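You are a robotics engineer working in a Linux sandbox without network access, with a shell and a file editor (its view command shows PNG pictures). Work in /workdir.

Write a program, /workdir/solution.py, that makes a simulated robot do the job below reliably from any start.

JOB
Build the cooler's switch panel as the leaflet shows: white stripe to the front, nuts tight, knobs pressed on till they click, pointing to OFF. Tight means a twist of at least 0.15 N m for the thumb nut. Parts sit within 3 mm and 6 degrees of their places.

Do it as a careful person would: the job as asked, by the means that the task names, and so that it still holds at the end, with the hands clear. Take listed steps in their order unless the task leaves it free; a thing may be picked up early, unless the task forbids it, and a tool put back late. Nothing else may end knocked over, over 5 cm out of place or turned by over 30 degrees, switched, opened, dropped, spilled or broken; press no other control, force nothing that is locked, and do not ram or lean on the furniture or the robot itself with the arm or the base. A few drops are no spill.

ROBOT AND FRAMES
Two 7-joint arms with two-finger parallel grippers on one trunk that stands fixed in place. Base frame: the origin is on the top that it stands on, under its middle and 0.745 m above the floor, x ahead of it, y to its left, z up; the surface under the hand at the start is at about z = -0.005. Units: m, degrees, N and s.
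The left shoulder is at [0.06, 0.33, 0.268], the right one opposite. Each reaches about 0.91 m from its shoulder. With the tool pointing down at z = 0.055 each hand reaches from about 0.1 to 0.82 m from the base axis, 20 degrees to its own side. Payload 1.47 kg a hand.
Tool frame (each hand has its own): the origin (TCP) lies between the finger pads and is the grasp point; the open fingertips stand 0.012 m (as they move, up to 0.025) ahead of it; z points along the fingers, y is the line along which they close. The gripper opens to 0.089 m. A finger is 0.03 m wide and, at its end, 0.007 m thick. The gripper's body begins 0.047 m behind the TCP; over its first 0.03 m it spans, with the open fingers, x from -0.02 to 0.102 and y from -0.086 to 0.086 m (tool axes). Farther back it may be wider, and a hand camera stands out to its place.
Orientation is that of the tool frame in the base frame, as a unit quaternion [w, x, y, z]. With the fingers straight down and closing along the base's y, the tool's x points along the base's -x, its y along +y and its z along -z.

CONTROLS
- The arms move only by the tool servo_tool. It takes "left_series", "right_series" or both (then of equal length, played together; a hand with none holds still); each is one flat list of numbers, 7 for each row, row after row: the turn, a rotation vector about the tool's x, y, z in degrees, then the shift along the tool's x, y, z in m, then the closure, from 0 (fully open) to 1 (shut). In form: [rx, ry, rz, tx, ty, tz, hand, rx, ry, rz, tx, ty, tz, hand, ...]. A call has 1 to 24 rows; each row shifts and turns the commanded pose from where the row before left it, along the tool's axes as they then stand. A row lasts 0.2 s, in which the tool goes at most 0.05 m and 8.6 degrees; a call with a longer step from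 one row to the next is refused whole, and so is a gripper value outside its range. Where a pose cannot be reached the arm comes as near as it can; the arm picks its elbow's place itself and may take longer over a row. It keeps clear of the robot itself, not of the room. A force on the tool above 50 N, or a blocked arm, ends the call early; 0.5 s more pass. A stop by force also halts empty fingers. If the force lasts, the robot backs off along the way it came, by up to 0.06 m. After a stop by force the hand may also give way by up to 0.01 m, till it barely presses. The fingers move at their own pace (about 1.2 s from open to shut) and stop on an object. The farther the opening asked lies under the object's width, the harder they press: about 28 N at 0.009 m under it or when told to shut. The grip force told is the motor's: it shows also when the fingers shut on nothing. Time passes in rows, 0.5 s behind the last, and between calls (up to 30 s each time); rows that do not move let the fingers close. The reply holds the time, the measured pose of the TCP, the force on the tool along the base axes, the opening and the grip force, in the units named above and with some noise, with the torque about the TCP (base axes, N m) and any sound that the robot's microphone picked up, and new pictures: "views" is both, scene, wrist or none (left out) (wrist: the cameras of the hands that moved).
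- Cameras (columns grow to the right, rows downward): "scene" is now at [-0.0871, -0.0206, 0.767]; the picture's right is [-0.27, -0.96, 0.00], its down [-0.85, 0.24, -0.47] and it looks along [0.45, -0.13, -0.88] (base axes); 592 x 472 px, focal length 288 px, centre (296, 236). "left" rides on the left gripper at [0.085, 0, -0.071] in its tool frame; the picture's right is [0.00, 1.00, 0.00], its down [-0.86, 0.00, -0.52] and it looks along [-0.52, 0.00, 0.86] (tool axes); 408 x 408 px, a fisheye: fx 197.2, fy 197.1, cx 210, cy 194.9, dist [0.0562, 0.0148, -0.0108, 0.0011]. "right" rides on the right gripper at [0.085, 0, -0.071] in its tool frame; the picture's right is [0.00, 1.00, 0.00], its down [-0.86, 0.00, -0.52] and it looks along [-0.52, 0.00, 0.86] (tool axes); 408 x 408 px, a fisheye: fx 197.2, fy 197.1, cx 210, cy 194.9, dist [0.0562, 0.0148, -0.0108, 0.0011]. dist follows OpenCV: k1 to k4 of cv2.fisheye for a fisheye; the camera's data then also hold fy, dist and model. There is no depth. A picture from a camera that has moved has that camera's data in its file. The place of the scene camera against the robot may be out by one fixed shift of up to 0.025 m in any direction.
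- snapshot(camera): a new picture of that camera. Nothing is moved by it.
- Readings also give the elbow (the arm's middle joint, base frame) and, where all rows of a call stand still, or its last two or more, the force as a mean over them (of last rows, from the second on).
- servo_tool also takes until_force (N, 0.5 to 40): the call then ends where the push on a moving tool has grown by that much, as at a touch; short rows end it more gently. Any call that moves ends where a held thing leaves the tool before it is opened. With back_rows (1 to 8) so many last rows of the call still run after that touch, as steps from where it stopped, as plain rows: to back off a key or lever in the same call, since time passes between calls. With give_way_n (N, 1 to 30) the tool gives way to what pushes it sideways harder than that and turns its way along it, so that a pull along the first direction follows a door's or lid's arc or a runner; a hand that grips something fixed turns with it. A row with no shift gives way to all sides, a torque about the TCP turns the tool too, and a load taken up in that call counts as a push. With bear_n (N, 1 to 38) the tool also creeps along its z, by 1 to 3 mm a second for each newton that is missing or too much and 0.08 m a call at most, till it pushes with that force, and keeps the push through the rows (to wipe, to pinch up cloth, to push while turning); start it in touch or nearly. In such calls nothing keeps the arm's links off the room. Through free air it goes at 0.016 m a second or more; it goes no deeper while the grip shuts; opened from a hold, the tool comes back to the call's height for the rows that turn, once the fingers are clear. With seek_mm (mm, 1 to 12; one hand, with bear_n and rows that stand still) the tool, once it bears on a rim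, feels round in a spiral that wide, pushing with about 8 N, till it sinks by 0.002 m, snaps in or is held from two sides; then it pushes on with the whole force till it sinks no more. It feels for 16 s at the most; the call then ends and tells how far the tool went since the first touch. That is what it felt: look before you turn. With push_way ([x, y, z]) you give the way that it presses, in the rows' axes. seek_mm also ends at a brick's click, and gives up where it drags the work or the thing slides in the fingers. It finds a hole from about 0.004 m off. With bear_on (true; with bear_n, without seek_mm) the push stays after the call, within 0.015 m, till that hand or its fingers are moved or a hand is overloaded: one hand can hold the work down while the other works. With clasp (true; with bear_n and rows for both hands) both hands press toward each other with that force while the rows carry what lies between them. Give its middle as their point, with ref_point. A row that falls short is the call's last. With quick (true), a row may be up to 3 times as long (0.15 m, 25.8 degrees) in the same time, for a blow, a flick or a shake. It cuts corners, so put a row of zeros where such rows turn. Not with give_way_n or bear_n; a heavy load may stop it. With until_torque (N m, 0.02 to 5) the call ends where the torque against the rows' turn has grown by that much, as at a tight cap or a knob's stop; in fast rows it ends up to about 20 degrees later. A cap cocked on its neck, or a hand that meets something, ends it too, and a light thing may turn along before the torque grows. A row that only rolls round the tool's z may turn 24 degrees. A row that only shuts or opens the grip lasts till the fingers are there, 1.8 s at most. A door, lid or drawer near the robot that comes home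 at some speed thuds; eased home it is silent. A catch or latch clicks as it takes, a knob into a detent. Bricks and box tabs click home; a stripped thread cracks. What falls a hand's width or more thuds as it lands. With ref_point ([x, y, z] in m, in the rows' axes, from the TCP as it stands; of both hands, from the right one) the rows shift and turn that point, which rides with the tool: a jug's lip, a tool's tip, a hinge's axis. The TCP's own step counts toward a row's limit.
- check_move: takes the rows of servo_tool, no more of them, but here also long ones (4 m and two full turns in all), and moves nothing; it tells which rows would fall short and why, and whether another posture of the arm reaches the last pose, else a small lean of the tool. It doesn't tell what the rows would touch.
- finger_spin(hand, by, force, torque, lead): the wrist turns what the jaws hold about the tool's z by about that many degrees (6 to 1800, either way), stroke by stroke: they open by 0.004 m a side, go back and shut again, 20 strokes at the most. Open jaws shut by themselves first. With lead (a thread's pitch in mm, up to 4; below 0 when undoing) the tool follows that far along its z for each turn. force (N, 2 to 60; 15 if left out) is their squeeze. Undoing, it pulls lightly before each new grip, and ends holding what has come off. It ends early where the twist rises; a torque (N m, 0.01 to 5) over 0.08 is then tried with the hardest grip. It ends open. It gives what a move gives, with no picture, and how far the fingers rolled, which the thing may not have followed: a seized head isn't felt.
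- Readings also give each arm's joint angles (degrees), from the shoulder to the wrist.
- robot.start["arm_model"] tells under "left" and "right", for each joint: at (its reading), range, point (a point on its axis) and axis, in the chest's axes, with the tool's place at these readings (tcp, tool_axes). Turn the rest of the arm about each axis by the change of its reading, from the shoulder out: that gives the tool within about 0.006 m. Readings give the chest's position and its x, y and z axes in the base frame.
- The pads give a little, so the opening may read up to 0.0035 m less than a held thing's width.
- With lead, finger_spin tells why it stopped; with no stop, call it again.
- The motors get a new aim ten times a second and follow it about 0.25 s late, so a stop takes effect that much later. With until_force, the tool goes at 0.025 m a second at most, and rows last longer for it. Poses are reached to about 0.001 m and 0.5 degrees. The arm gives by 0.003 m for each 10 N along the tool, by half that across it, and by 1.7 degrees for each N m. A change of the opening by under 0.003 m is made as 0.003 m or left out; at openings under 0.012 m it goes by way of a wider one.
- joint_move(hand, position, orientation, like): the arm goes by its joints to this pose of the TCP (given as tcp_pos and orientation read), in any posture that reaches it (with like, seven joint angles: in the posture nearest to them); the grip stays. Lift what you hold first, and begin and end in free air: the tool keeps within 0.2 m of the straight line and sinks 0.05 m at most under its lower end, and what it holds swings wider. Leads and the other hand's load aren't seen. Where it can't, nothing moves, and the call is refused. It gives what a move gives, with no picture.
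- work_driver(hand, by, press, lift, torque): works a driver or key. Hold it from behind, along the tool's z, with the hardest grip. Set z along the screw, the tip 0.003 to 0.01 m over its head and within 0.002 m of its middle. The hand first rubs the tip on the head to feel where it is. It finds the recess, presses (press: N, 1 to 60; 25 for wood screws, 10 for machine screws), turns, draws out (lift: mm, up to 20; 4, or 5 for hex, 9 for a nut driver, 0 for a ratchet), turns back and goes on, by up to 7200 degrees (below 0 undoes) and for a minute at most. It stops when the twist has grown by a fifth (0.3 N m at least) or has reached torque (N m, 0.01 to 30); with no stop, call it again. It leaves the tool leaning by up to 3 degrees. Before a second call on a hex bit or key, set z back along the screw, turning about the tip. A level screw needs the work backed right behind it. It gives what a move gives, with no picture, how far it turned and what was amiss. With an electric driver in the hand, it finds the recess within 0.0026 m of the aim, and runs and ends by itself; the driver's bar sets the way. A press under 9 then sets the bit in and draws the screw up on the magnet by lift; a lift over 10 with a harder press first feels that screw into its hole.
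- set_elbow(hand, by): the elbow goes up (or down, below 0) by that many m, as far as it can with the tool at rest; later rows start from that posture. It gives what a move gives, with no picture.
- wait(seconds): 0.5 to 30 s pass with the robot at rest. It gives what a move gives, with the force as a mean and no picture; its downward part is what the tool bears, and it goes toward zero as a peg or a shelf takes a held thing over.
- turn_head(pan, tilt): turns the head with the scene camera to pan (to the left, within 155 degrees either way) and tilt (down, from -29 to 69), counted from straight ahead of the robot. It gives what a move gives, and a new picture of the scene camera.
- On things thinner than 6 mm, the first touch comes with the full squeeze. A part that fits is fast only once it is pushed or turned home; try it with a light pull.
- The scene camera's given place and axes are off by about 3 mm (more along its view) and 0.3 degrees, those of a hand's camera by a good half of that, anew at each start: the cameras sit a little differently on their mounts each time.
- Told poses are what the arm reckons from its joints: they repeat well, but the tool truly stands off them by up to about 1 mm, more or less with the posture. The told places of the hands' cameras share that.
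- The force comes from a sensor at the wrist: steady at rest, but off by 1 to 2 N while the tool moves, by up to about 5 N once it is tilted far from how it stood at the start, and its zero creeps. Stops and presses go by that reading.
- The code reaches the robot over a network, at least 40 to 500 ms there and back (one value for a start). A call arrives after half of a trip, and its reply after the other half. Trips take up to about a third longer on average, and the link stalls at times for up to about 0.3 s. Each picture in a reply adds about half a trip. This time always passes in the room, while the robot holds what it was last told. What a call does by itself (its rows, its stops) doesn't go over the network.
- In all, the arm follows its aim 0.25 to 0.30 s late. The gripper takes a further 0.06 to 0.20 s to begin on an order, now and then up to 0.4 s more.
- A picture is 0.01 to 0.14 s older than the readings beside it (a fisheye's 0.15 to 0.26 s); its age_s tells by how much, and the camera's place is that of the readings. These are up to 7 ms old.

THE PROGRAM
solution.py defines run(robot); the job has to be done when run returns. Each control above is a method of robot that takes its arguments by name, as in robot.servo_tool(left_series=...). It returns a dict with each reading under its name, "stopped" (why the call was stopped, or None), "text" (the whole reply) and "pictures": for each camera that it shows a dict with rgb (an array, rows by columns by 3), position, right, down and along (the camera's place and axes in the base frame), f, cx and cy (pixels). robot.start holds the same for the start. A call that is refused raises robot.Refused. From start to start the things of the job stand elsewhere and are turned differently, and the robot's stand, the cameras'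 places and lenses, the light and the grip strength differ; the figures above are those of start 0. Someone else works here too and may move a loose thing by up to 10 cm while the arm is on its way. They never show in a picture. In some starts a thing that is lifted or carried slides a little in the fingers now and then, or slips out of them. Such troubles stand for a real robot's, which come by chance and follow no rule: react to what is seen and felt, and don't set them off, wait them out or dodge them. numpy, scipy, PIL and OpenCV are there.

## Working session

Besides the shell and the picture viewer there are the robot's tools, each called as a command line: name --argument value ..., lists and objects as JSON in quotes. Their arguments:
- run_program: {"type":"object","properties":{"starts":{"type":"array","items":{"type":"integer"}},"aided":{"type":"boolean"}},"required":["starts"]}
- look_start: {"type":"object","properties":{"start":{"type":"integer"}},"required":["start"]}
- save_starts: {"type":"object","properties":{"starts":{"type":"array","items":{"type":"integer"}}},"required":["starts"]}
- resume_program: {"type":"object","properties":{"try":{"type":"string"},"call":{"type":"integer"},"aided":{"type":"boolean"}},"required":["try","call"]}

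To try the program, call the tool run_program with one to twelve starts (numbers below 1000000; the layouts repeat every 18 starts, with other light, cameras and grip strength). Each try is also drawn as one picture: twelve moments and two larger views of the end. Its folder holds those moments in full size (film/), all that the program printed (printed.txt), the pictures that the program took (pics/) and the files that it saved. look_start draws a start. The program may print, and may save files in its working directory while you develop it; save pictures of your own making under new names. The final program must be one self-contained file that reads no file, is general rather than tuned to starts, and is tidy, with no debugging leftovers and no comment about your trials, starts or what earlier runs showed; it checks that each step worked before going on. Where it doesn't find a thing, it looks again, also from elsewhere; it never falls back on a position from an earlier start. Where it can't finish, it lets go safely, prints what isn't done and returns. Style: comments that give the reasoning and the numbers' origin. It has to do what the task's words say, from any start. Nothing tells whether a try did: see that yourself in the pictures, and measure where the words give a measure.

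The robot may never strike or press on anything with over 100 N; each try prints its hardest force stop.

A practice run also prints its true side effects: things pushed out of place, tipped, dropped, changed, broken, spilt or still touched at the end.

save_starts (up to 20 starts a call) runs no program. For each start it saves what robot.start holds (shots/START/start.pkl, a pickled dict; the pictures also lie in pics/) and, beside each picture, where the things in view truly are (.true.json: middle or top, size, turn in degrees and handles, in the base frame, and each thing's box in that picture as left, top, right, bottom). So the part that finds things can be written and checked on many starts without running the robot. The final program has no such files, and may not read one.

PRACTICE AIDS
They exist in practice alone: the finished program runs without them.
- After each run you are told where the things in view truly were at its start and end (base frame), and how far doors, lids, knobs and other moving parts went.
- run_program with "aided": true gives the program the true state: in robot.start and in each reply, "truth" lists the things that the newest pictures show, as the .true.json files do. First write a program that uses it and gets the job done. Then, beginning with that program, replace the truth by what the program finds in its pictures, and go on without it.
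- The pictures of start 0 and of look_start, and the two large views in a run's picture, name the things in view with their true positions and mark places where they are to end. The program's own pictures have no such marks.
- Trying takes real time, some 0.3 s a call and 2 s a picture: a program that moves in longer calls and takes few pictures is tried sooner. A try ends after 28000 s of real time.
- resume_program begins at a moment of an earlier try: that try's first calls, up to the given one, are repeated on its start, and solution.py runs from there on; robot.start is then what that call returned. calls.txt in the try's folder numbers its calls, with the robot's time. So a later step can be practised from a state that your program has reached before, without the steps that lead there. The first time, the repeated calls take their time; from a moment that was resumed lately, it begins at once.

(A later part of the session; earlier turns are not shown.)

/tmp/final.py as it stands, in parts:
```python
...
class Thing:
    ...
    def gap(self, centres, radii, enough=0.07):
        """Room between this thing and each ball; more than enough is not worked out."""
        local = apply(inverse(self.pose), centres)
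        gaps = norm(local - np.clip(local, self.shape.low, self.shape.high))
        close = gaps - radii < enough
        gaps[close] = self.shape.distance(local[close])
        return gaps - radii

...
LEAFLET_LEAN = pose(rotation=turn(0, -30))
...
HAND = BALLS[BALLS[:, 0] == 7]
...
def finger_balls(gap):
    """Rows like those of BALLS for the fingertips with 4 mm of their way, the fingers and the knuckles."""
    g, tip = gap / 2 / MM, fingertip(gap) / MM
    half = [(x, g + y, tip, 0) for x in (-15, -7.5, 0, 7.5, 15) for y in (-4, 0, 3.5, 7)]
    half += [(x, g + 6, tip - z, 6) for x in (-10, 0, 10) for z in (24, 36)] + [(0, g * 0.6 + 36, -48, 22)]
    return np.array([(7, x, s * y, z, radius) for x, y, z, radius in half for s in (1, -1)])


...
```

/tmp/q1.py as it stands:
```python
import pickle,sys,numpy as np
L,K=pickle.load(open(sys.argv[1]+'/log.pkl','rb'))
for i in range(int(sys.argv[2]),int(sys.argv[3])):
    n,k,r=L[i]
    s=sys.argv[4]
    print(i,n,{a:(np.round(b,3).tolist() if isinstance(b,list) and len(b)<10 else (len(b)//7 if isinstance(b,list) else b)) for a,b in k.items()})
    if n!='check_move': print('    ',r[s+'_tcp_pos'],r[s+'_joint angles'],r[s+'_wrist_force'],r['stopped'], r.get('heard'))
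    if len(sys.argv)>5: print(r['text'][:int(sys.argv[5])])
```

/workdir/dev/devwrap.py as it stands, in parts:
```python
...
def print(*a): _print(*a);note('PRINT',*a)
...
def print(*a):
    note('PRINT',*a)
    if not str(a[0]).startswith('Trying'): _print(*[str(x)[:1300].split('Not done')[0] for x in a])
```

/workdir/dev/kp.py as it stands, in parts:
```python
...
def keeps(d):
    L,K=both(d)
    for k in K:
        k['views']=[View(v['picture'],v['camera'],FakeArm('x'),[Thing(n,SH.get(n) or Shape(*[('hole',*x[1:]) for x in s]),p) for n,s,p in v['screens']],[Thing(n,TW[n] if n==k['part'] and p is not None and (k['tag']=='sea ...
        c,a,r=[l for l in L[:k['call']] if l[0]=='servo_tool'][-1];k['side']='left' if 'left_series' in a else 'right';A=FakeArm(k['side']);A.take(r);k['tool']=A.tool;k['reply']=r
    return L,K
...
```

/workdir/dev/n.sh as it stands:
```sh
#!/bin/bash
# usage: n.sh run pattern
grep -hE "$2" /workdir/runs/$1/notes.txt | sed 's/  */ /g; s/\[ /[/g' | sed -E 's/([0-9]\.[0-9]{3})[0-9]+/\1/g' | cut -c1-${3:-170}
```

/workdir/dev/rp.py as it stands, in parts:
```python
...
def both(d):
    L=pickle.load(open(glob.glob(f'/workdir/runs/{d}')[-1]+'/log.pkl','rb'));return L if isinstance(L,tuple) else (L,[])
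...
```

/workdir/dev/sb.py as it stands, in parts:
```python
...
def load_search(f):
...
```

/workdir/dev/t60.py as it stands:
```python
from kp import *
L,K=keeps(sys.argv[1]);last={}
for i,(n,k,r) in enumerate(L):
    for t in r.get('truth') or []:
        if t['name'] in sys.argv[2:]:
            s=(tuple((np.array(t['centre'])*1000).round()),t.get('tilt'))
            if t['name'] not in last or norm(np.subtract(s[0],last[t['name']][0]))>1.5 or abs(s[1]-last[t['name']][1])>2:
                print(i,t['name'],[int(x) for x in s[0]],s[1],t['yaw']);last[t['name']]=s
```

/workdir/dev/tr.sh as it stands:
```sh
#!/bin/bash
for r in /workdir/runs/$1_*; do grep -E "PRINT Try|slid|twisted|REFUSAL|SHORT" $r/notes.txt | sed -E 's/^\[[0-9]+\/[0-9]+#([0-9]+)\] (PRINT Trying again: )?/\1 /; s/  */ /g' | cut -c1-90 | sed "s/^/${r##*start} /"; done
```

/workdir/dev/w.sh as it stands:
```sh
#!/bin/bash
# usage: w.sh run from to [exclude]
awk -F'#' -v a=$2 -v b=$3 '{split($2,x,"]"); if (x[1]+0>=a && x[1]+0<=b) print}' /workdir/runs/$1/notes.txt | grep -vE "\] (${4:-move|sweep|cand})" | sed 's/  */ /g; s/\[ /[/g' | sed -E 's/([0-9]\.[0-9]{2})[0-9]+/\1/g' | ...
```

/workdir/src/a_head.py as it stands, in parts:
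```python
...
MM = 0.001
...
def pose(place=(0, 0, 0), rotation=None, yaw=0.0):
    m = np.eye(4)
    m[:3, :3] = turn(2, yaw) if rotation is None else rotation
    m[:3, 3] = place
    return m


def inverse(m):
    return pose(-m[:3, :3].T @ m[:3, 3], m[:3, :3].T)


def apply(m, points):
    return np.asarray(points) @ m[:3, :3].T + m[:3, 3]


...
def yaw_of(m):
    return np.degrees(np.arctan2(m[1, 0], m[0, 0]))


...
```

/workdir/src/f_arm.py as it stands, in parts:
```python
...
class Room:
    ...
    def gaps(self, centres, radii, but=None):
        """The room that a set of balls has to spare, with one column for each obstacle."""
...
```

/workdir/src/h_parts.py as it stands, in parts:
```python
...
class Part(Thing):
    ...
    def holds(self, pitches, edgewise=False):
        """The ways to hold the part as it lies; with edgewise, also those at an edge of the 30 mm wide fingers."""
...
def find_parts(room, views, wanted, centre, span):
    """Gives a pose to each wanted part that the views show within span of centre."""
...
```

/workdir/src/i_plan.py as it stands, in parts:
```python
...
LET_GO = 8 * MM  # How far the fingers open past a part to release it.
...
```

run_program --starts '[1007,143,144,145,146,147,148,149,150,151,153,154]' --aided true

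```text
start 1007: the program ran to its end; ended at 1861 s after 1083 calls; force stops 0; side effects: none; picture: runs/031_start1007/film.png
truly, at the start (base frame, m): blue switch middle [0.287, -0.109, 0.015], turned -55.0 degrees; black switch middle [0.186, -0.006, 0.015], turned 69.0 degrees; yellow switch middle [0.177, -0.137, 0.015], turned 148.0 degrees; capacitor middle [0.394, -0.249, 0.006], turned -48.0 degrees; pilot lamp middle [0.367, -0.196, 0.011], turned 180.0 degrees; fuse holder middle [0.235, -0.083, 0.011], turned -51.0 degrees; face plate middle [0.295, -0.347, 0.008], turned -93.0 degrees; thumb nut middle [0.38, -0.513, 0.002], turned -38.0 degrees; thumb nut middle [0.382, -0.593, 0.002], turned 111.0 degrees; pointer knob middle [0.141, -0.541, 0.004], turned -29.0 degrees; pointer knob middle [0.164, -0.635, 0.004], turned -111.0 degrees; pointer knob middle [0.317, -0.639, 0.004], turned 123.0 degrees; panel leaflet middle [0.534, -0.312, 0.128], turned -94.0 degrees; panel chassis middle [0.214, -0.332, 0.026], turned -95.0 degrees
truly, at the end (base frame, m): yellow switch middle [0.213, -0.406, 0.026], turned -95.0 degrees; pilot lamp middle [0.218, -0.297, 0.022], turned 144.0 degrees; fuse holder middle [0.212, -0.369, 0.022], turned -85.0 degrees; face plate middle [0.214, -0.333, 0.019], turned -95.0 degrees; thumb nut middle [0.226, -0.196, 0.039], turned 68.0 degrees; thumb nut middle [0.204, -0.47, 0.039], turned 156.0 degrees; pointer knob middle [0.209, -0.405, 0.045], turned -95.0 degrees; pointer knob middle [0.215, -0.333, 0.045], turned -93.0 degrees; pointer knob middle [0.221, -0.261, 0.045], turned -95.0 degrees
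The panel is built.

start 143: the program ran to its end; ended at 1598 s after 810 calls; force stops 0; side effects: none; picture: runs/031_start143/film.png
truly, at the start (base frame, m): blue switch middle [0.287, -0.109, 0.016], turned -55.0 degrees; black switch middle [0.186, -0.006, 0.016], turned 69.0 degrees; yellow switch middle [0.177, -0.137, 0.016], turned 148.0 degrees; capacitor middle [0.394, -0.249, 0.007], turned -48.0 degrees; pilot lamp middle [0.367, -0.196, 0.012], turned 180.0 degrees; fuse holder middle [0.235, -0.083, 0.012], turned -51.0 degrees; face plate middle [0.295, -0.347, 0.009], turned -93.0 degrees; thumb nut middle [0.38, -0.513, 0.003], turned -38.0 degrees; thumb nut middle [0.382, -0.593, 0.003], turned 111.0 degrees; pointer knob middle [0.141, -0.541, 0.005], turned -29.0 degrees; pointer knob middle [0.164, -0.635, 0.005], turned -111.0 degrees; pointer knob middle [0.317, -0.639, 0.005], turned 123.0 degrees; panel leaflet middle [0.534, -0.312, 0.129], turned -94.0 degrees
truly, at the end (base frame, m): yellow switch middle [0.213, -0.405, 0.027], turned -95.0 degrees; pilot lamp middle [0.218, -0.297, 0.023], turned 144.0 degrees; fuse holder middle [0.212, -0.369, 0.023], turned -86.0 degrees; face plate middle [0.215, -0.333, 0.02], turned -95.0 degrees; thumb nut middle [0.226, -0.196, 0.04], turned 67.0 degrees; thumb nut middle [0.204, -0.469, 0.04], turned 156.0 degrees; pointer knob middle [0.209, -0.405, 0.045], turned -94.0 degrees; pointer knob middle [0.215, -0.333, 0.045], turned -93.0 degrees; pointer knob middle [0.22, -0.261, 0.045], turned -94.0 degrees
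The panel is built.

start 144: the program ran to its end; ended at 1185 s after 617 calls; force stops 0; side effects: none; picture: runs/031_start144/film.png
truly, at the start (base frame, m): blue switch middle [0.057, -0.129, 0.017], turned -38.0 degrees; black switch middle [0.157, 0.031, 0.017], turned 91.0 degrees; yellow switch middle [0.215, -0.022, 0.017], turned 100.0 degrees; capacitor middle [0.263, 0.204, 0.007], turned 14.0 degrees; pilot lamp middle [0.139, -0.088, 0.012], turned 14.0 degrees; fuse holder middle [0.125, -0.023, 0.013], turned -141.0 degrees; face plate middle [0.41, -0.101, 0.01], turned -47.0 degrees; thumb nut middle [0.523, -0.268, 0.004], turned 109.0 degrees; thumb nut middle [0.549, -0.355, 0.004], turned 61.0 degrees; pointer knob middle [0.439, -0.429, 0.006], turned -90.0 degrees; pointer knob middle [0.505, -0.527, 0.006], turned -93.0 degrees; pointer knob middle [0.686, -0.517, 0.006], turned -7.0 degrees; panel leaflet middle [0.546, 0.038, 0.13], turned -44.0 degrees; panel chassis middle [0.351, -0.242, 0.027], turned -43.0 degrees
truly, at the end (base frame, m): blue switch middle [0.301, -0.192, 0.028], turned -43.0 degrees; black switch middle [0.354, -0.24, 0.028], turned -43.0 degrees; yellow switch middle [0.407, -0.289, 0.028], turned -43.0 degrees; pilot lamp middle [0.325, -0.219, 0.023], turned 34.0 degrees; fuse holder middle [0.378, -0.267, 0.024], turned -153.0 degrees; face plate middle [0.352, -0.243, 0.021], turned -43.0 degrees; thumb nut middle [0.251, -0.15, 0.041], turned 147.0 degrees; thumb nut middle [0.453, -0.335, 0.041], turned 37.0 degrees; pointer knob middle [0.298, -0.195, 0.046], turned -42.0 degrees; pointer knob middle [0.351, -0.243, 0.046], turned -43.0 degrees; pointer knob middle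 [0.405, -0.292, 0.046], turned -43.0 degrees
The panel is built.

start 145: the program ran to its end; ended at 1064 s after 647 calls; force stops 0; side effects: none; picture: runs/031_start145/film.png
truly, at the start (base frame, m): blue switch middle [0.151, 0.249, 0.011], turned -55.0 degrees; black switch middle [0.256, 0.291, 0.011], turned 91.0 degrees; yellow switch middle [0.096, 0.142, 0.011], turned 40.0 degrees; capacitor middle [0.111, 0.044, 0.001], turned 104.0 degrees; pilot lamp middle [0.295, 0.227, 0.006], turned 152.0 degrees; fuse holder middle [0.258, 0.339, 0.007], turned 112.0 degrees; face plate middle [0.351, 0.024, 0.004], turned -89.0 degrees; thumb nut middle [0.346, -0.288, -0.002], turned 14.0 degrees; thumb nut middle [0.367, -0.373, -0.002], turned 21.0 degrees; pointer knob middle [0.365, -0.199, 0.0], turned -64.0 degrees; pointer knob middle [0.268, -0.285, 0.0], turned -104.0 degrees; pointer knob middle [0.207, -0.423, 0.0], turned -67.0 degrees; panel leaflet middle [0.522, -0.178, 0.123], turned -88.0 degrees; panel chassis middle [0.252, -0.069, 0.021], turned -86.0 degrees
truly, at the end (base frame, m): pilot lamp middle [0.248, -0.034, 0.017], turned -175.0 degrees; fuse holder middle [0.253, -0.106, 0.018], turned 117.0 degrees; face plate middle [0.252, -0.07, 0.015], turned -86.0 degrees; thumb nut middle [0.242, 0.067, 0.035], turned -22.0 degrees; thumb nut middle [0.26, -0.206, 0.035], turned 103.0 degrees; pointer knob middle [0.246, 0.002, 0.04], turned -86.0 degrees; pointer knob middle [0.25, -0.069, 0.04], turned -86.0 degrees; pointer knob middle [0.256, -0.141, 0.04], turned -87.0 degrees
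The panel is built.

start 146: the program ran to its end; ended at 1160 s after 587 calls; force stops 0; side effects: panel knob on the floor; picture: runs/031_start146/film.png
truly, at the start (base frame, m): blue switch middle [0.317, -0.023, 0.02], turned -24.0 degrees; black switch middle [0.102, -0.02, 0.02], turned 111.0 degrees; yellow switch middle [0.251, -0.09, 0.02], turned 142.0 degrees; capacitor middle [0.217, 0.027, 0.01], turned -56.0 degrees; pilot lamp middle [0.477, -0.074, 0.015], turned 146.0 degrees; fuse holder middle [0.062, 0.082, 0.016], turned 163.0 degrees; face plate middle [0.455, -0.193, 0.013], turned -51.0 degrees; thumb nut middle [0.617, -0.29, 0.007], turned -55.0 degrees; thumb nut middle [0.691, -0.326, 0.007], turned 13.0 degrees; pointer knob middle [0.565, -0.388, 0.009], turned 4.0 degrees; pointer knob middle [0.455, -0.547, 0.009], turned -97.0 degrees; pointer knob middle [0.536, -0.586, 0.009], turned -27.0 degrees; panel leaflet middle [0.575, 0.007, 0.132], turned -48.0 degrees; panel chassis middle [0.37, -0.259, 0.03], turned -47.0 degrees
truly, at the end (base frame, m): blue switch middle [0.324, -0.203, 0.031], turned -47.0 degrees; black switch middle [0.372, -0.256, 0.031], turned -47.0 degrees; yellow switch middle [0.421, -0.309, 0.031], turned -48.0 degrees; pilot lamp middle [0.345, -0.232, 0.026], turned -142.0 degrees; fuse holder middle [0.394, -0.285, 0.027], turned 25.0 degrees; face plate middle [0.369, -0.258, 0.024], turned -47.0 degrees; thumb nut middle [0.277, -0.157, 0.044], turned -22.0 degrees; thumb nut middle [0.462, -0.359, 0.044], turned 16.0 degrees; pointer knob middle [0.321, -0.206, 0.049], turned -47.0 degrees; pointer knob middle [0.536, -0.586, 0.009], turned -27.0 degrees
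Stopped, because the pointer knob is nowhere to be found within reach.

start 147: the program ran to its end; ended at 1047 s after 642 calls; force stops 0; side effects: none; picture: runs/031_start147/film.png
truly, at the start (base frame, m): blue switch middle [0.194, -0.023, 0.016], turned 48.0 degrees; black switch middle [0.076, -0.133, 0.016], turned -100.0 degrees; yellow switch middle [0.207, -0.107, 0.016], turned -114.0 degrees; capacitor middle [0.214, 0.064, 0.007], turned 65.0 degrees; pilot lamp middle [0.062, 0.117, 0.012], turned 142.0 degrees; fuse holder middle [0.108, -0.183, 0.012], turned 173.0 degrees; face plate middle [0.383, -0.138, 0.009], turned -54.0 degrees; thumb nut middle [0.52, -0.285, 0.003], turned 50.0 degrees; thumb nut middle [0.636, -0.382, 0.003], turned 13.0 degrees; pointer knob middle [0.576, -0.359, 0.005], turned -48.0 degrees; pointer knob middle [0.429, -0.54, 0.005], turned -61.0 degrees; pointer knob middle [0.603, -0.487, 0.005], turned -61.0 degrees; panel leaflet middle [0.55, -0.024, 0.129], turned -39.0 degrees; panel chassis middle [0.355, -0.258, 0.027], turned -49.0 degrees
truly, at the end (base frame, m): blue switch middle [0.312, -0.202, 0.027], turned -49.0 degrees; black switch middle [0.359, -0.257, 0.027], turned -49.0 degrees; yellow switch middle [0.406, -0.311, 0.027], turned -49.0 degrees; pilot lamp middle [0.332, -0.231, 0.023], turned 6.0 degrees; fuse holder middle [0.38, -0.286, 0.023], turned -177.0 degrees; face plate middle [0.355, -0.259, 0.02], turned -49.0 degrees; thumb nut middle [0.266, -0.155, 0.04], turned 77.0 degrees; thumb nut middle [0.445, -0.363, 0.04], turned 13.0 degrees; pointer knob middle [0.356, -0.259, 0.045], turned -49.0 degrees; pointer knob middle [0.309, -0.205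, 0.045], turned -49.0 degrees; pointer knob middle [0.403, -0.314, 0.045], turned -49.0 degrees
The panel is built.

start 148: the program ran to its end; ended at 1118 s after 634 calls; force stops 0; side effects: none; picture: runs/031_start148/film.png
truly, at the start (base frame, m): blue switch middle [0.375, 0.337, 0.014], turned 176.0 degrees; black switch middle [0.381, 0.432, 0.014], turned 179.0 degrees; yellow switch middle [0.332, 0.25, 0.014], turned -176.0 degrees; capacitor middle [0.405, 0.283, 0.004], turned 161.0 degrees; pilot lamp middle [0.417, 0.187, 0.009], turned -109.0 degrees; fuse holder middle [0.513, 0.341, 0.01], turned 112.0 degrees; face plate middle [0.389, 0.01, 0.006], turned -75.0 degrees; thumb nut middle [0.388, -0.2, 0.001], turned -19.0 degrees; thumb nut middle [0.442, -0.202, 0.001], turned 37.0 degrees; pointer knob middle [0.209, -0.172, 0.003], turned -49.0 degrees; pointer knob middle [0.257, -0.271, 0.003], turned -110.0 degrees; pointer knob middle [0.263, -0.364, 0.003], turned -108.0 degrees; panel chassis middle [0.276, 0.023, 0.024], turned -89.0 degrees; panel leaflet middle [0.615, 0.018, 0.126], turned -90.0 degrees
truly, at the end (base frame, m): pilot lamp middle [0.276, 0.058, 0.02], turned -79.0 degrees; fuse holder middle [0.277, -0.014, 0.021], turned 54.0 degrees; face plate middle [0.275, 0.022, 0.018], turned -89.0 degrees; thumb nut middle [0.279, -0.115, 0.037], turned -56.0 degrees; thumb nut middle [0.273, 0.159, 0.037], turned 87.0 degrees; pointer knob middle [0.276, 0.021, 0.043], turned -88.0 degrees; pointer knob middle [0.274, 0.094, 0.043], turned -88.0 degrees; pointer knob middle [0.277, -0.05, 0.043], turned -91.0 degrees
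The panel is built.

start 149: the program ran to its end; ended at 1424 s after 717 calls; force stops 0; side effects: none; picture: runs/031_start149/film.png
truly, at the start (base frame, m): blue switch middle [0.226, 0.052, 0.018], turned -90.0 degrees; black switch middle [0.052, 0.129, 0.018], turned 44.0 degrees; yellow switch middle [0.131, -0.166, 0.018], turned 58.0 degrees; capacitor middle [0.313, 0.038, 0.009], turned 8.0 degrees; pilot lamp middle [0.093, -0.089, 0.014], turned -160.0 degrees; fuse holder middle [0.339, -0.153, 0.014], turned -149.0 degrees; face plate middle [0.481, -0.149, 0.011], turned -42.0 degrees; thumb nut middle [0.552, -0.352, 0.005], turned 39.0 degrees; thumb nut middle [0.584, -0.304, 0.005], turned 38.0 degrees; pointer knob middle [0.393, -0.401, 0.007], turned -11.0 degrees; pointer knob middle [0.464, -0.454, 0.007], turned -76.0 degrees; pointer knob middle [0.629, -0.525, 0.007], turned -66.0 degrees; panel leaflet middle [0.599, -0.014, 0.131], turned -44.0 degrees; panel chassis middle [0.329, -0.227, 0.029], turned -44.0 degrees
truly, at the end (base frame, m): blue switch middle [0.281, -0.175, 0.029], turned -44.0 degrees; black switch middle [0.333, -0.225, 0.029], turned -44.0 degrees; yellow switch middle [0.385, -0.276, 0.029], turned -44.0 degrees; pilot lamp middle [0.305, -0.202, 0.025], turned -75.0 degrees; fuse holder middle [0.356, -0.253, 0.025], turned -73.0 degrees; face plate middle [0.33, -0.228, 0.022], turned -44.0 degrees; thumb nut middle [0.232, -0.132, 0.042], turned 73.0 degrees; thumb nut middle [0.429, -0.323, 0.042], turned 44.0 degrees; pointer knob middle [0.382, -0.278, 0.047], turned -44.0 degrees; pointer knob middle [0.278, -0.178, 0.047], turned -43.0 degrees; pointer knob middle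 [0.33, -0.228, 0.047], turned -44.0 degrees
The panel is built.

start 150: the program ran to its end; ended at 1284 s after 599 calls; force stops 0; side effects: none; picture: runs/031_start150/film.png
truly, at the start (base frame, m): blue switch middle [0.178, 0.245, 0.011], turned -86.0 degrees; black switch middle [0.308, 0.315, 0.011], turned -76.0 degrees; yellow switch middle [0.091, 0.214, 0.011], turned -99.0 degrees; capacitor middle [0.276, 0.099, 0.002], turned 68.0 degrees; pilot lamp middle [0.128, 0.149, 0.007], turned 120.0 degrees; fuse holder middle [0.164, 0.348, 0.007], turned -9.0 degrees; face plate middle [0.367, -0.167, 0.004], turned 88.0 degrees; thumb nut middle [0.285, -0.28, -0.002], turned 43.0 degrees; thumb nut middle [0.295, -0.372, -0.002], turned 7.0 degrees; pointer knob middle [0.086, -0.182, 0.0], turned -55.0 degrees; pointer knob middle [0.229, -0.338, 0.0], turned -147.0 degrees; pointer knob middle [0.209, -0.404, 0.0], turned -107.0 degrees; panel leaflet middle [0.529, -0.062, 0.124], turned -94.0 degrees; panel chassis middle [0.196, -0.04, 0.022], turned -94.0 degrees
truly, at the end (base frame, m): blue switch middle [0.205, 0.03, 0.022], turned -94.0 degrees; black switch middle [0.201, -0.041, 0.022], turned -94.0 degrees; yellow switch middle [0.196, -0.113, 0.022], turned -94.0 degrees; capacitor middle [0.203, 0.07, 0.013], turned 86.0 degrees; pilot lamp middle [0.199, -0.005, 0.018], turned 116.0 degrees; fuse holder middle [0.195, -0.077, 0.018], turned 78.0 degrees; face plate middle [0.391, -0.166, 0.004], turned 87.0 degrees; thumb nut middle [0.285, -0.28, -0.002], turned 43.0 degrees; thumb nut middle [0.295, -0.372, -0.002], turned 7.0 degrees; pointer knob middle [0.086, -0.182, 0.0], turned -55.0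 degrees; pointer knob middle [0.229, -0.338, 0.0], turned -147.0 degrees; pointer knob middle [0.209, -0.404, 0.0], turned -107.0 degrees
Stopped, because the face plate is nowhere to be found within reach.

start 151: the program ran to its end; ended at 1289 s after 671 calls; force stops 0; side effects: none; picture: runs/031_start151/film.png
truly, at the start (base frame, m): blue switch middle [0.022, -0.089, 0.02], turned -43.0 degrees; yellow switch middle [0.086, -0.118, 0.02], turned -10.0 degrees; capacitor middle [0.319, -0.29, 0.01], turned -122.0 degrees; pilot lamp middle [0.047, 0.226, 0.015], turned 18.0 degrees; fuse holder middle [0.043, -0.159, 0.016], turned -118.0 degrees; face plate middle [0.368, -0.086, 0.013], turned -27.0 degrees; thumb nut middle [0.5, -0.24, 0.007], turned 50.0 degrees; thumb nut middle [0.586, -0.334, 0.007], turned 70.0 degrees; pointer knob middle [0.402, -0.337, 0.009], turned 19.0 degrees; pointer knob middle [0.51, -0.378, 0.009], turned 177.0 degrees; pointer knob middle [0.656, -0.353, 0.009], turned -13.0 degrees; panel leaflet middle [0.542, 0.015, 0.133], turned -40.0 degrees; panel chassis middle [0.281, -0.163, 0.03], turned -44.0 degrees
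truly, at the end (base frame, m): blue switch middle [0.231, -0.109, 0.031], turned -44.0 degrees; black switch middle [0.284, -0.16, 0.031], turned -44.0 degrees; yellow switch middle [0.336, -0.21, 0.031], turned -44.0 degrees; pilot lamp middle [0.256, -0.137, 0.026], turned -167.0 degrees; fuse holder middle [0.307, -0.187, 0.027], turned -40.0 degrees; face plate middle [0.281, -0.161, 0.024], turned -44.0 degrees; thumb nut middle [0.182, -0.067, 0.044], turned 113.0 degrees; thumb nut middle [0.38, -0.257, 0.044], turned 76.0 degrees; pointer knob middle [0.281, -0.162, 0.049], turned -43.0 degrees; pointer knob middle [0.229, -0.112, 0.049], turned -44.0 degrees; pointer knob middle [0.333, -0.212, 0.049], turned -44.0 degrees
The panel is built.

start 153: the program ran to its end; ended at 1082 s after 635 calls; force stops 0; side effects: none; picture: runs/031_start153/film.png
truly, at the start (base frame, m): blue switch middle [0.366, 0.585, 0.017], turned -97.0 degrees; black switch middle [0.432, 0.639, 0.017], turned -93.0 degrees; yellow switch middle [0.234, 0.47, 0.017], turned -70.0 degrees; capacitor middle [0.26, 0.792, 0.007], turned -136.0 degrees; pilot lamp middle [0.466, 0.328, 0.012], turned 112.0 degrees; fuse holder middle [0.475, 0.384, 0.013], turned -177.0 degrees; face plate middle [0.406, 0.316, 0.01], turned -96.0 degrees; thumb nut middle [0.459, 0.138, 0.004], turned -13.0 degrees; thumb nut middle [0.35, 0.005, 0.004], turned -41.0 degrees; pointer knob middle [0.184, 0.174, 0.006], turned -81.0 degrees; pointer knob middle [0.108, 0.032, 0.006], turned -163.0 degrees; pointer knob middle [0.13, -0.051, 0.006], turned -103.0 degrees; panel leaflet middle [0.606, 0.245, 0.129], turned -96.0 degrees; panel chassis middle [0.274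, 0.278, 0.027], turned -96.0 degrees
truly, at the end (base frame, m): blue switch middle [0.286, 0.35, 0.028], turned -96.0 degrees; black switch middle [0.278, 0.279, 0.028], turned -96.0 degrees; yellow switch middle [0.271, 0.206, 0.028], turned -96.0 degrees; pilot lamp middle [0.278, 0.315, 0.023], turned 167.0 degrees; fuse holder middle [0.271, 0.243, 0.024], turned -152.0 degrees; face plate middle [0.274, 0.278, 0.021], turned -96.0 degrees; thumb nut middle [0.26, 0.143, 0.041], turned -121.0 degrees; thumb nut middle [0.288, 0.415, 0.041], turned 30.0 degrees; pointer knob middle [0.282, 0.35, 0.046], turned -95.0 degrees; pointer knob middle [0.274, 0.279, 0.046], turned -94.0 degrees; pointer knob middle [0.267, 0.207, 0.046], turned -95.0 degrees
The panel is built.

start 154: the program ran to its end; ended at 1082 s after 642 calls; force stops 0; side effects: none; picture: runs/031_start154/film.png
truly, at the start (base frame, m): blue switch middle [0.411, 0.52, 0.019], turned -122.0 degrees; black switch middle [0.667, 0.468, 0.019], turned 90.0 degrees; yellow switch middle [0.448, 0.461, 0.019], turned 12.0 degrees; capacitor middle [0.497, 0.328, 0.009], turned -92.0 degrees; pilot lamp middle [0.727, 0.302, 0.014], turned 130.0 degrees; fuse holder middle [0.795, 0.311, 0.015], turned 115.0 degrees; face plate middle [0.421, 0.12, 0.012], turned 54.0 degrees; thumb nut middle [0.253, 0.071, 0.006], turned -77.0 degrees; thumb nut middle [0.235, -0.05, 0.006], turned -43.0 degrees; pointer knob middle [0.137, 0.184, 0.008], turned -100.0 degrees; pointer knob middle [0.065, 0.116, 0.008], turned -164.0 degrees; pointer knob middle [0.151, 0.047, 0.008], turned -148.0 degrees; panel leaflet middle [0.583, 0.035, 0.131], turned -133.0 degrees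; panel chassis middle [0.344, 0.258, 0.029], turned -133.0 degrees
truly, at the end (base frame, m): black switch middle [0.347, 0.255, 0.03], turned -134.0 degrees; yellow switch middle [0.297, 0.203, 0.03], turned -134.0 degrees; pilot lamp middle [0.369, 0.285, 0.025], turned 146.0 degrees; fuse holder middle [0.319, 0.232, 0.026], turned -19.0 degrees; face plate middle [0.343, 0.258, 0.023], turned -134.0 degrees; thumb nut middle [0.25, 0.159, 0.043], turned -73.0 degrees; thumb nut middle [0.439, 0.358, 0.043], turned 20.0 degrees; pointer knob middle [0.344, 0.258, 0.048], turned -134.0 degrees; pointer knob middle [0.294, 0.206, 0.048], turned -134.0 degrees; pointer knob middle [0.394, 0.311, 0.048], turned -133.0 degrees
The panel is built.
```

```bash
cd /workdir && cp dev/solution_030.py solution.py; dev/tr.sh 031 | grep -v "SHORT\|REFUSAL"; dev/n.sh 031_start1007 'SHORT|PLAN face' 330
```

```text
1007 108 the blue switch slipped out of the fingers.
1007 288 the left hand cannot get down with the face plate.
1007 322 the left hand cannot get down with the face plate.
1007 351 the left hand cannot get down with the face plate.
1007 383 the left hand cannot get down with the face plate.
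1007 414 the hand does not get down to the face plate.
1007 456 the face plate stops 21 mm too high.
1007 487 the left hand cannot get down with the face plate.
1007 529 the face plate stops 20 mm too high.
143 238 the left hand cannot get down with the face plate.
143 268 the left hand cannot get down with the face plate.
143 301 the left hand cannot get down with the face plate.
143 307 the face plate slipped out of the fingers.
143 339 the left hand cannot get down with the face plate.
143 345 the face plate slipped out of the fingers.
143 673 the pointer knob slipped out of the fingers.
146 504 the pointer knob slipped out of the fingers.
149 32 the yellow switch slipped out of the fingers.
149 229 the fingers shut to 0 mm, which is not the width of the pilot lamp.
150 44 the right hand does not reach far enough.
150 53 the right hand does not reach far enough.
150 105 the black switch slipped out of the fingers.
150 186 the black switch slipped out of the fingers.
150 263 the blue switch slipped out of the fingers.
150 304 slid 5.379 0.5428
150 422 the face plate slipped out of the fingers.
150 431 no hand can bring what looks like the face plate to its seat.
150 439 no hand can bring what looks like the face plate to its seat.
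150 447 no hand can bring what looks like the face plate to its seat.
150 500 no hand can bring what looks like the face plate to its seat.
150 510 no hand can bring what looks like the face plate to its seat.
151 63 the arms are in each other's way.
151 66 the left arm has no clear way.
[434/516#267] PLAN face plate left 69.56 True <[0. 0. 30.4] y-0.0 l180.0> [69. 68. 7. 30. -6. 82. -20.] [75. 49. 4. 63. -3. 68. -16.]
[463/539#288] SHORT [74. 50. 5. 62. -4. 68. -16.] left hand would fall short: row 3 (row 3: the arm would meet the robot's body; short by 0.011 m and 0.0 degrees; no clear posture reaches the last pose from here; it does with the tool turned by [-10.0, 11.0, 0.0] degrees about the base axes)
[481/562#300] PLAN face plate left 170.4 True <[30. 0. 30.4] y-0.0 l180.0> [52. 6. -5. 130. 1. 44. 44.] [77. 60. 3. 43. -2. 76. -16.]
[513/588#322] SHORT [76. 60. 5. 44. -4. 76. -15.] left hand would fall short: row 3 (row 3: the arm would meet the robot's body; short by 0.01 m and 0.0 degrees; no clear posture reaches the last pose from here; it does with the tool turned by [-19.0, 23.0, 0.0] degrees about the base axes)
[527/606#330] PLAN face plate left 145.5 True <[0. 0. 30.4] y180.0 l180.0> [57. 2. -8. 135. 0. 43. 137.] [81. 50. -6. 63. 5. 68. 160.]
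[559/631#351] SHORT [80. 50. -6. 62. 5. 68. 160.] left hand would fall short: row 3 (row 3: the arm would meet the robot's body; short by 0.01 m and 0.0 degrees; no clear posture reaches the last pose from here; it does with the tool turned by [-10.0, 11.0, 0.0] degrees about the base axes)
[575/651#360] PLAN face plate left 210.8 True <[-2.3 0. 33.6] y-0.0 l165.0> [43. 13. 1. 120. 11. 60. -146.] [70. 37. 7. 88. 1. 40. -20.]
[610/680#383] SHORT [71. 38. 6. 88. 1. 40. -20.] left hand would fall short: row 3 (row 3: the arm would meet the robot's body; short by 0.005 m and 0.0 degrees; no clear posture reaches the last pose from here; it does with the tool turned by [-15.0, 1.0, 0.0] degrees about the base axes)
[631/706#396] PLAN face plate left 286.6 True <[-60. 0. 30.4] y-0.0 l180.0> [39. 10. 5. 125. -1. 45. -137.] [77. 36. -2. 86. 1. 58. -20.]
[657/728#414] PLAN face plate left 335 True <[-32.3 0. 33.6] y180.0 l165.0> [38. 17. 3. 114. 9. 61. 33.] [76. 32. -1. 97. 9. 37. 154.]
[667/734#417] SHORT [77. 32. -3. 97. 11. 37. 153.] left hand would fall short: row 3 (row 3: the arm would meet the robot's body; short by 0.009 m and 0.0 degrees; no clear posture reaches the last pose from here; it does with the tool turned by [-10.0, 11.0, -3.0] degrees about the base axes)
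[679/747#426] PLAN face plate left 275.9 True <[-60. 0. 30.4] y-0.0 l180.0> [58. -4. -6. 142. -1. 42. 50.] [77. 36. -2. 86. 1. 58. -20.]
[759/833#468] PLAN face plate left 277.5 True <[30. 0. 30.4] y180.0 l180.0> [52. 6. 0. 130. -0. 44. 140.] [77. 61. 3. 43. -2. 76. 164.]
[790/857#487] SHORT [76. 61. 3. 43. -3. 77. 164.] left hand would fall short: row 3 (row 3: the arm would meet the robot's body; short by 0.009 m and 0.0 degrees; no clear posture reaches the last pose from here; it does with the tool turned by [-19.0, 23.0, 0.0] degrees about the base axes)
[809/880#499] PLAN face plate left 301.7 True <[-32.3 0. 33.6] y-0.0 l165.0> [4. 11. 34. 126. 10. 52. -121.] [66. 32. 10. 97. -1. 37. -20.]
[1055/1248#623] PLAN face plate left 315.5 True <[-2.3 0. 38.6] y180.0 l165.0> [63. 13. -8. 119. -8. 60. -32.] [79. 37. -4. 88. 11. 41. 154.]
[1098/1290#643] PLAN face plate left 301 True <[-30. 0. 30.4] y180.0 l180.0> [38. -6. 6. 144. 1. 42. 130.] [91. 44. -21. 75. 16. 64. 153.]
```

```bash
cd /workdir && dev/w.sh 031_start150 400 450 'sweep|move'; python dev/t60.py 031_start150 'face plate' | tail -4; dev/w.sh 031_start146 494 515 'sweep|cand'; python dev/t60.py 031_start146 'pointer knob' | tail -5; python /tmp/q1.py runs/031_start146 501 505 right
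```

```text
[810/974#403] sits capacitor 0.34 True T[-0.2 0.4 0.7 y-0.3 l0]
[810/977#403] PLAN face plate left 45.08 True <[0. 0. 30.4] y-0.0 l180.0> [55. 29. 4. 98. -2. 53. 148.] [69. -4. 1. 142. 0. 41. -24.]
[825/986#410] seat 2 0.73 <[0.6 0.8 0.2] y0.0 l0.0>
[837/996#416] measure face plate 2 0.38 0 <[366.5 -166.8 -10.1] y88.3 l0.0> 0.74 0.03 T[0.4 -0.2 1.1 y-0.3 l0]
[846/1002#421] grip face plate 0.05 [-1.20 0.18 0.36] [-0.5 -0.4 0.2]
[848/1004#422] PRINT Trying again: the face plate slipped out of the fingers.
[864/1017#431] cand face plate 0.54 True <[390.9 -166.2 -9.7] y87.3 l0.0> T[-0.0 0.2 0.7 y-0.3 l0]
[864/1017#431] found face plate 0.54 <[390.9 -166.2 -9.7] y87.3 l0.0> T[-0.0 0.2 0.7 y-0.3 l0]
[864/1026#431] PRINT Trying again: no hand can bring what looks like the face plate to its seat.
[888/1043#439] cand face plate 0.52 True <[390.7 -166.6 -9.7] y87.3 l0.0> T[0.2 0.6 0.7 y-0.3 l0]
[888/1043#439] found face plate 0.52 <[390.7 -166.6 -9.7] y87.3 l0.0> T[0.2 0.6 0.7 y-0.3 l0]
[888/1052#439] PRINT Trying again: no hand can bring what looks like the face plate to its seat.
[910/1067#447] cand face plate 0.31 True <[390.7 -166.4 -9.7] y87.3 l0.0> T[0.2 0.4 0.7 y-0.3 l0]
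[910/1069#447] found face plate 0.31 <[390.7 -166.4 -9.7] y87.3 l0.0> T[0.2 0.4 0.7 y-0.3 l0]
[910/1088#447] PRINT Trying again: no hand can bring what looks like the face plate to its seat.
0 face plate [367, -167, 4] 0 88.0
421 face plate [391, -166, 4] 0 87.0
[879/1050#497] measure pointer knob 2 0.68 0 <[454.1 -547. -2.2] y-97.5 l0.0> 1.17 1.46 T[0.9 0.0 2.2 y0.5 l0]
[888/1056#502] grip pointer knob 0.03 [-0.17 0.52 -0.00] [-0.1 0.2 0.1]
[892/1059#504] PRINT Trying again: the pointer knob slipped out of the fingers.
[896/1064#506] move right [0.36 -0.35 0.14] [-5. -37. 0. 169. 0. 33. -45.] off 0.31
[899/1066#508] move right [0.41 -0.41 0.15] [-14. -29. 0. 168. 0. 17. -61.] off 1.7
[902/1069#510] move right [0.36 -0.27 0.21] [11. -55. 0. 170. 0. 39. -142.] off 0.4
[908/1073#512] move right [0.26 -0.3 0.21] [8. -57. 0. 162. 0. 75. 53.] off 1.07
[931/1136#514] move right [0.28 -0.24 0.23] [21. -65. 0. 166. 0. 65. 11.] off 0.5
586 pointer knob [1150, -3283, -721] 90 -67.0
586 pointer knob [536, -586, 9] 0 -27.0
587 pointer knob [321, -206, 49] 0 -47.0
587 pointer knob [1150, -3283, -721] 90 -67.0
587 pointer knob [536, -586, 9] 0 -27.0
501 servo_tool {'right_series': [0.0, 0.0, 0.0, 0.0, 0.0, 0.0, 1.0]}
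     [0.4536, -0.5469, 0.0256] [-18.8, 17.6, -9.7, 133.0, 5.9, 29.9, 49.4] [-0.1, 0.2, 0.1] None None
502 servo_tool {'right_series': 5}
     [0.4535, -0.5463, 0.1199] [-17.3, 5.0, -11.6, 130.3, 1.4, 44.9, 52.7] [0.1, 0.0, -0.1] None None
503 joint_move {'hand': 'right', 'position': [0.371, -0.258, 0.126], 'orientation': [0.0, 0.96, -0.279, -0.0], 'like': [9.492, -20.676, 3.591, 155.687, 1.793, 44.966, 44.0]}
     [0.3991, -0.2901, 0.1298] [4.7, -16.4, 2.1, 151.5, 0.4, 44.6, 47.2] [0.2, -0.4, -0.2] stopped (right hand): the held thing left the tool; the commanded pose is now the measured one None
504 servo_tool {'right_series': [0.0, 0.0, 0.0, 0.0, 0.0, 0.0, 0.844]}
     [0.4, -0.2911, 0.1299] [4.7, -16.3, 2.0, 151.4, 0.5, 44.6, 47.0] [-0.4, 0.1, -0.2] None thud, thud
```

```bash
cd /workdir/dev && grep -n "def load_search" -A16 sb.py | cut -c1-260; grep -n "pickle.dump" sb.py | cut -c1-250; ls ../runs/031_start150/pics | tail -3; python - <<'EOF'
from kp import *
L,K=keeps('031_start150')
k=[k for k in K if k['tag']=='search' and k['call']==431][0]
cv2.imwrite('/tmp/a.png',np.hstack([v.picture['rgb'] for v in k['views'][:3]])[...,::-1])
EOF
```

```text
4:def load_search(f):
5-    k,tr,last,st=pickle.load(open(f,'rb'))
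6-    room=Room(R(st));room.height=k['height'];NB=k['views'][-1]['neighbours'];room.chassis.pose=NB[0][1];room.chassis.shape=CHASSIS;room.wall.pose=k['wall']
7-    for p,(n,at) in zip(room.parts,NB[1:]): p.pose=at
8-    V=[View(v['picture'],v['camera'],FakeArm('x'),[Thing(n,SH.get(n) or Shape(*[('hole',*x[1:]) for x in s]),p) for n,s,p in v['screens']],[room.chassis,*room.parts,*room.footplates,*room.body[:3]],v['centres'],v['radii']) for v in k['views']]
9-    room.leaflet.pose=next(p for n,s,p in k['views'][0]['screens'] if n=='leaflet')
10-    for p in room.parts:
11-        if p.pose is not None and (np.abs(apply(inverse(room.chassis.pose),p.middle)[:2])<[0.16,0.03]).all(): p.seat=True
12-    p=next(p for p in room.parts if p.name==k['part'] and p.pose is None);p.dropped=True;p.lost_at=[shifted(room.chassis.pose,0.1*UP)]
13-    others=[q.middle for q in room.parts if q.name==p.name and q.pose is not None]
14-    tr=[t for t in tr if all(norm(t['centre']-o)>0.012 for o in others)]
15-    return room,V,p,k,(tr[0] if tr else None)
16-def files(limit=3):
17-    cnt=collections.Counter();out=[]
18-    idx=pickle.load(open('/tmp/S.idx','rb')) if glob.glob('/tmp/S.idx') else {}
19-    for f in sorted(glob.glob('/tmp/S/*.pkl')):
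20-        if f not in idx: k=pickle.load(open(f,'rb'))[0];idx[f]=(k['part'],k['radius'])
23:    pickle.dump(idx,open('/tmp/S.idx','wb'));return out,idx
648_right.png
650_right.json
650_right.png
```

View /tmp/a.png

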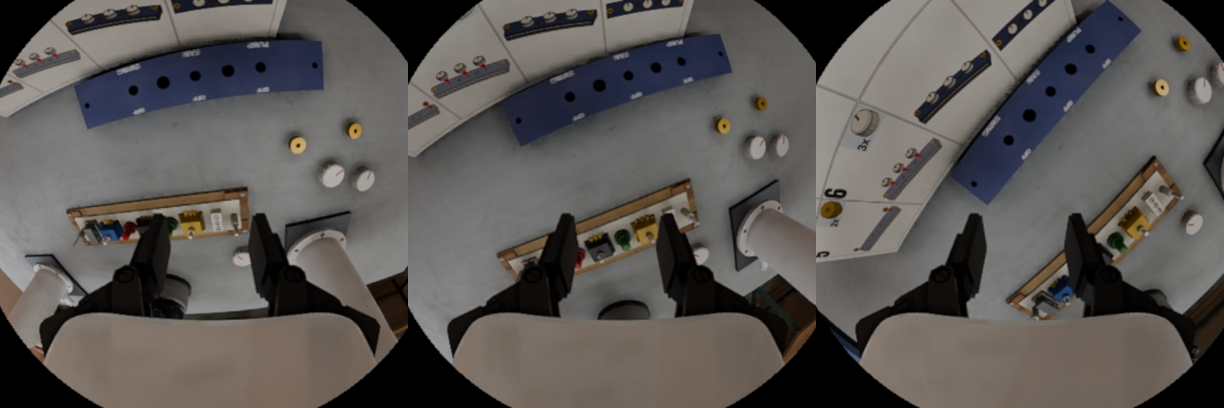

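```bash
cd /workdir/dev && cat > st.py <<'EOF'
from sb import *
def state(run,call,tag='search'):
    L,K=both(run);k=[k for k in K if k['tag']==tag and k['call']==call][0]
    pickle.dump((k,[],None,L[0][2]),open('/tmp/one.pkl','wb'))
    return (L,)+load_search('/tmp/one.pkl')
EOF
cat > t91.py <<'EOF'
from st import *
L,room,V,p,k,t=state('031_start150',431)
find_parts(room,V,[p],k['at'][:3,3],0.18)
lf=room.leaflet.pose@inverse(LEAFLET_LEAN)
print(apply(inverse(lf)@p.pose,np.array([[x,-0.029,0] for x in (-0.148,0,0.148)]))*1000)
for h in p.holds([0],True):
    tool=p.pose@h.tool;balls=np.concatenate([HAND,finger_balls(h.width+LET_GO)]);c=apply(tool,balls[:,1:4]*MM);r=balls[:,4]*MM
    g=room.leaflet.gap(c,r);print((h.tool[:3,3]*1000).round(),round(yaw_of(h.tool)),round(room.gaps(c,r,p).min()*1000,1),room.gaps(c,r,p).argmin(),balls[g.argmin()].round(),round(g.min()*1000,1))
EOF
python t91.py
```

```text
[[260.4596  -2.8035   0.    ]
 [112.488   -5.7025  -0.    ]
 [-35.4836  -8.6016  -0.    ]]
[ 0.  0. 30.] 180 -9.0 1 [  7.   0. -56. -48.  22.] -4.0
[-10.   0.  30.] 180 -9.2 1 [  7.   0. -56. -48.  22.] -4.2
[10.  0. 30.] 180 -8.9 1 [  7.   0. -56. -48.  22.] -3.9
[30.  0. 30.] 180 -8.5 1 [  7.   0. -56. -48.  22.] -3.5
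[20.  0. 30.] 180 -8.7 1 [  7.   0. -56. -48.  22.] -3.7
[40.  0. 30.] 180 -8.4 1 [  7.   0. -56. -48.  22.] -3.4
[-30.   0.  30.] 180 -9.6 1 [  7.   0. -56. -48.  22.] -4.6
[-40.   0.  30.] 180 -9.7 1 [  7.   0. -56. -48.  22.] -4.7
[-20.   0.  30.] 180 -9.4 1 [  7.   0. -56. -48.  22.] -4.4
[60.  0. 30.] 180 -8.0 1 [  7.   0. -56. -48.  22.] -3.0
[50.  0. 30.] 180 -8.2 1 [  7.   0. -56. -48.  22.] -3.2
[69.  0. 30.] 180 -7.9 1 [  7.   0. -56. -48.  22.] -2.9
[-60.   0.  30.] 180 -10.1 1 [  7.   0. -56. -48.  22.] -5.1
[-69.   0.  30.] 180 -10.2 1 [  7.   0. -56. -48.  22.] -5.2
[-50.   0.  30.] 180 -9.9 1 [  7.   0. -56. -48.  22.] -4.9
[ 0.  0. 35.] 180 -6.5 1 [  7.   0. -56. -48.  22.] -1.5
[-10.   0.  35.] 180 -6.7 1 [  7.   0. -56. -48.  22.] -1.7
[10.  0. 35.] 180 -6.4 1 [  7.   0. -56. -48.  22.] -1.4
[30.  0. 35.] 180 -6.0 1 [  7.   0. -56. -48.  22.] -1.0
[20.  0. 35.] 180 -6.2 1 [  7.   0. -56. -48.  22.] -1.2
[40.  0. 35.] 180 -5.9 1 [  7.   0. -56. -48.  22.] -0.9
[-30.   0.  35.] 180 -7.1 1 [  7.   0. -56. -48.  22.] -2.1
[-40.   0.  35.] 180 -7.2 1 [  7.   0. -56. -48.  22.] -2.2
[-20.   0.  35.] 180 -6.9 1 [  7.   0. -56. -48.  22.] -1.9
[60.  0. 35.] 180 -5.5 1 [  7.   0. -56. -48.  22.] -0.5
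[50.  0. 35.] 180 -5.7 1 [  7.   0. -56. -48.  22.] -0.7
[69.  0. 35.] 180 -5.4 1 [  7.   0. -56. -48.  22.] -0.4
[-60.   0.  35.] 180 -7.6 1 [  7.   0. -56. -48.  22.] -2.6
[-69.   0.  35.] 180 -7.7 1 [  7.   0. -56. -48.  22.] -2.7
[-50.   0.  35.] 180 -7.4 1 [  7.   0. -56. -48.  22.] -2.4
[ 0.  0. 39.] 180 -4.5 1 [  7.   0. -56. -48.  22.] 0.5
[-10.   0.  39.] 180 -4.7 1 [  7.   0. -56. -48.  22.] 0.3
[10.  0. 39.] 180 -4.4 1 [  7.   0. -56. -48.  22.] 0.6
[30.  0. 39.] 180 -4.0 1 [  7.   0. -56. -48.  22.] 1.0
[20.  0. 39.] 180 -4.2 1 [  7.   0. -56. -48.  22.] 0.8
[40.  0. 39.] 180 -3.9 1 [  7.   0. -56. -48.  22.] 1.1
[-30.   0.  39.] 180 -5.1 1 [  7.   0. -56. -48.  22.] -0.1
[-40.   0.  39.] 180 -5.2 1 [  7.   0. -56. -48.  22.] -0.2
[-20.   0.  39.] 180 -4.9 1 [  7.   0. -56. -48.  22.] 0.1
[60.  0. 39.] 180 -3.5 1 [  7.   0. -56. -48.  22.] 1.5
[50.  0. 39.] 180 -3.7 1 [  7.   0. -56. -48.  22.] 1.3
[69.  0. 39.] 180 -3.4 1 [  7.   0. -56. -48.  22.] 1.6
[-60.   0.  39.] 180 -5.6 1 [  7.   0. -56. -48.  22.] -0.6
[-69.   0.  39.] 180 -5.7 1 [  7.   0. -56. -48.  22.] -0.7
[-50.   0.  39.] 180 -5.4 1 [  7.   0. -56. -48.  22.] -0.4
[ 0.  0. 30.] 0 -9.0 1 [  7.   0.  56. -48.  22.] -4.0
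[10. -0. 30.] 0 -8.9 1 [  7.   0.  56. -48.  22.] -3.9
[-10.   0.  30.] 0 -9.2 1 [  7.   0.  56. -48.  22.] -4.2
[30.  0. 30.] 0 -8.5 1 [  7.   0.  56. -48.  22.] -3.5
[40. -0. 30.] 0 -8.4 1 [  7.   0.  56. -48.  22.] -3.4
[20.  0. 30.] 0 -8.7 1 [  7.   0.  56. -48.  22.] -3.7
[-30.   0.  30.] 0 -9.6 1 [  7.   0.  56. -48.  22.] -4.6
[-20.  -0.  30.] 0 -9.4 1 [  7.   0.  56. -48.  22.] -4.4
[-40.   0.  30.] 0 -9.7 1 [  7.   0.  56. -48.  22.] -4.7
[60.  0. 30.] 0 -8.0 1 [  7.   0.  56. -48.  22.] -3.0
[69. -0. 30.] 0 -7.9 1 [  7.   0.  56. -48.  22.] -2.9
[50.  0. 30.] 0 -8.2 1 [  7.   0.  56. -48.  22.] -3.2
[-60.   0.  30.] 0 -10.1 1 [  7.   0.  56. -48.  22.] -5.1
[-50.  -0.  30.] 0 -9.9 1 [  7.   0.  56. -48.  22.] -4.9
[-69.   0.  30.] 0 -10.2 1 [  7.   0.  56. -48.  22.] -5.2
[ 0.  0. 35.] 0 -6.5 1 [  7.   0.  56. -48.  22.] -1.5
[10. -0. 35.] 0 -6.4 1 [  7.   0.  56. -48.  22.] -1.4
[-10.   0.  35.] 0 -6.7 1 [  7.   0.  56. -48.  22.] -1.7
[30.  0. 35.] 0 -6.0 1 [  7.   0.  56. -48.  22.] -1.0
[40. -0. 35.] 0 -5.9 1 [  7.   0.  56. -48.  22.] -0.9
[20.  0. 35.] 0 -6.2 1 [  7.   0.  56. -48.  22.] -1.2
[-30.   0.  35.] 0 -7.1 1 [  7.   0.  56. -48.  22.] -2.1
[-20.  -0.  35.] 0 -6.9 1 [  7.   0.  56. -48.  22.] -1.9
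[-40.   0.  35.] 0 -7.2 1 [  7.   0.  56. -48.  22.] -2.2
[60.  0. 35.] 0 -5.5 1 [  7.   0.  56. -48.  22.] -0.5
[69. -0. 35.] 0 -5.4 1 [  7.   0.  56. -48.  22.] -0.4
[50.  0. 35.] 0 -5.7 1 [  7.   0.  56. -48.  22.] -0.7
[-60.   0.  35.] 0 -7.6 1 [  7.   0.  56. -48.  22.] -2.6
[-50.  -0.  35.] 0 -7.4 1 [  7.   0.  56. -48.  22.] -2.4
[-69.   0.  35.] 0 -7.7 1 [  7.   0.  56. -48.  22.] -2.7
[ 0.  0. 39.] 0 -4.5 1 [  7.   0.  56. -48.  22.] 0.5
[10. -0. 39.] 0 -4.4 1 [  7.   0.  56. -48.  22.] 0.6
[-10.   0.  39.] 0 -4.7 1 [  7.   0.  56. -48.  22.] 0.3
[30.  0. 39.] 0 -4.0 1 [  7.   0.  56. -48.  22.] 1.0
[40. -0. 39.] 0 -3.9 1 [  7.   0.  56. -48.  22.] 1.1
[20.  0. 39.] 0 -4.2 1 [  7.   0.  56. -48.  22.] 0.8
[-30.   0.  39.] 0 -5.1 1 [  7.   0.  56. -48.  22.] -0.1
[-20.  -0.  39.] 0 -4.9 1 [  7.   0.  56. -48.  22.] 0.1
[-40.   0.  39.] 0 -5.2 1 [  7.   0.  56. -48.  22.] -0.2
[60.  0. 39.] 0 -3.5 1 [  7.   0.  56. -48.  22.] 1.5
[69. -0. 39.] 0 -3.4 1 [  7.   0.  56. -48.  22.] 1.6
[50.  0. 39.] 0 -3.7 1 [  7.   0.  56. -48.  22.] 1.3
[-60.   0.  39.] 0 -5.6 1 [  7.   0.  56. -48.  22.] -0.6
[-50.  -0.  39.] 0 -5.4 1 [  7.   0.  56. -48.  22.] -0.4
[-69.   0.  39.] 0 -5.7 1 [  7.   0.  56. -48.  22.] -0.7
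```

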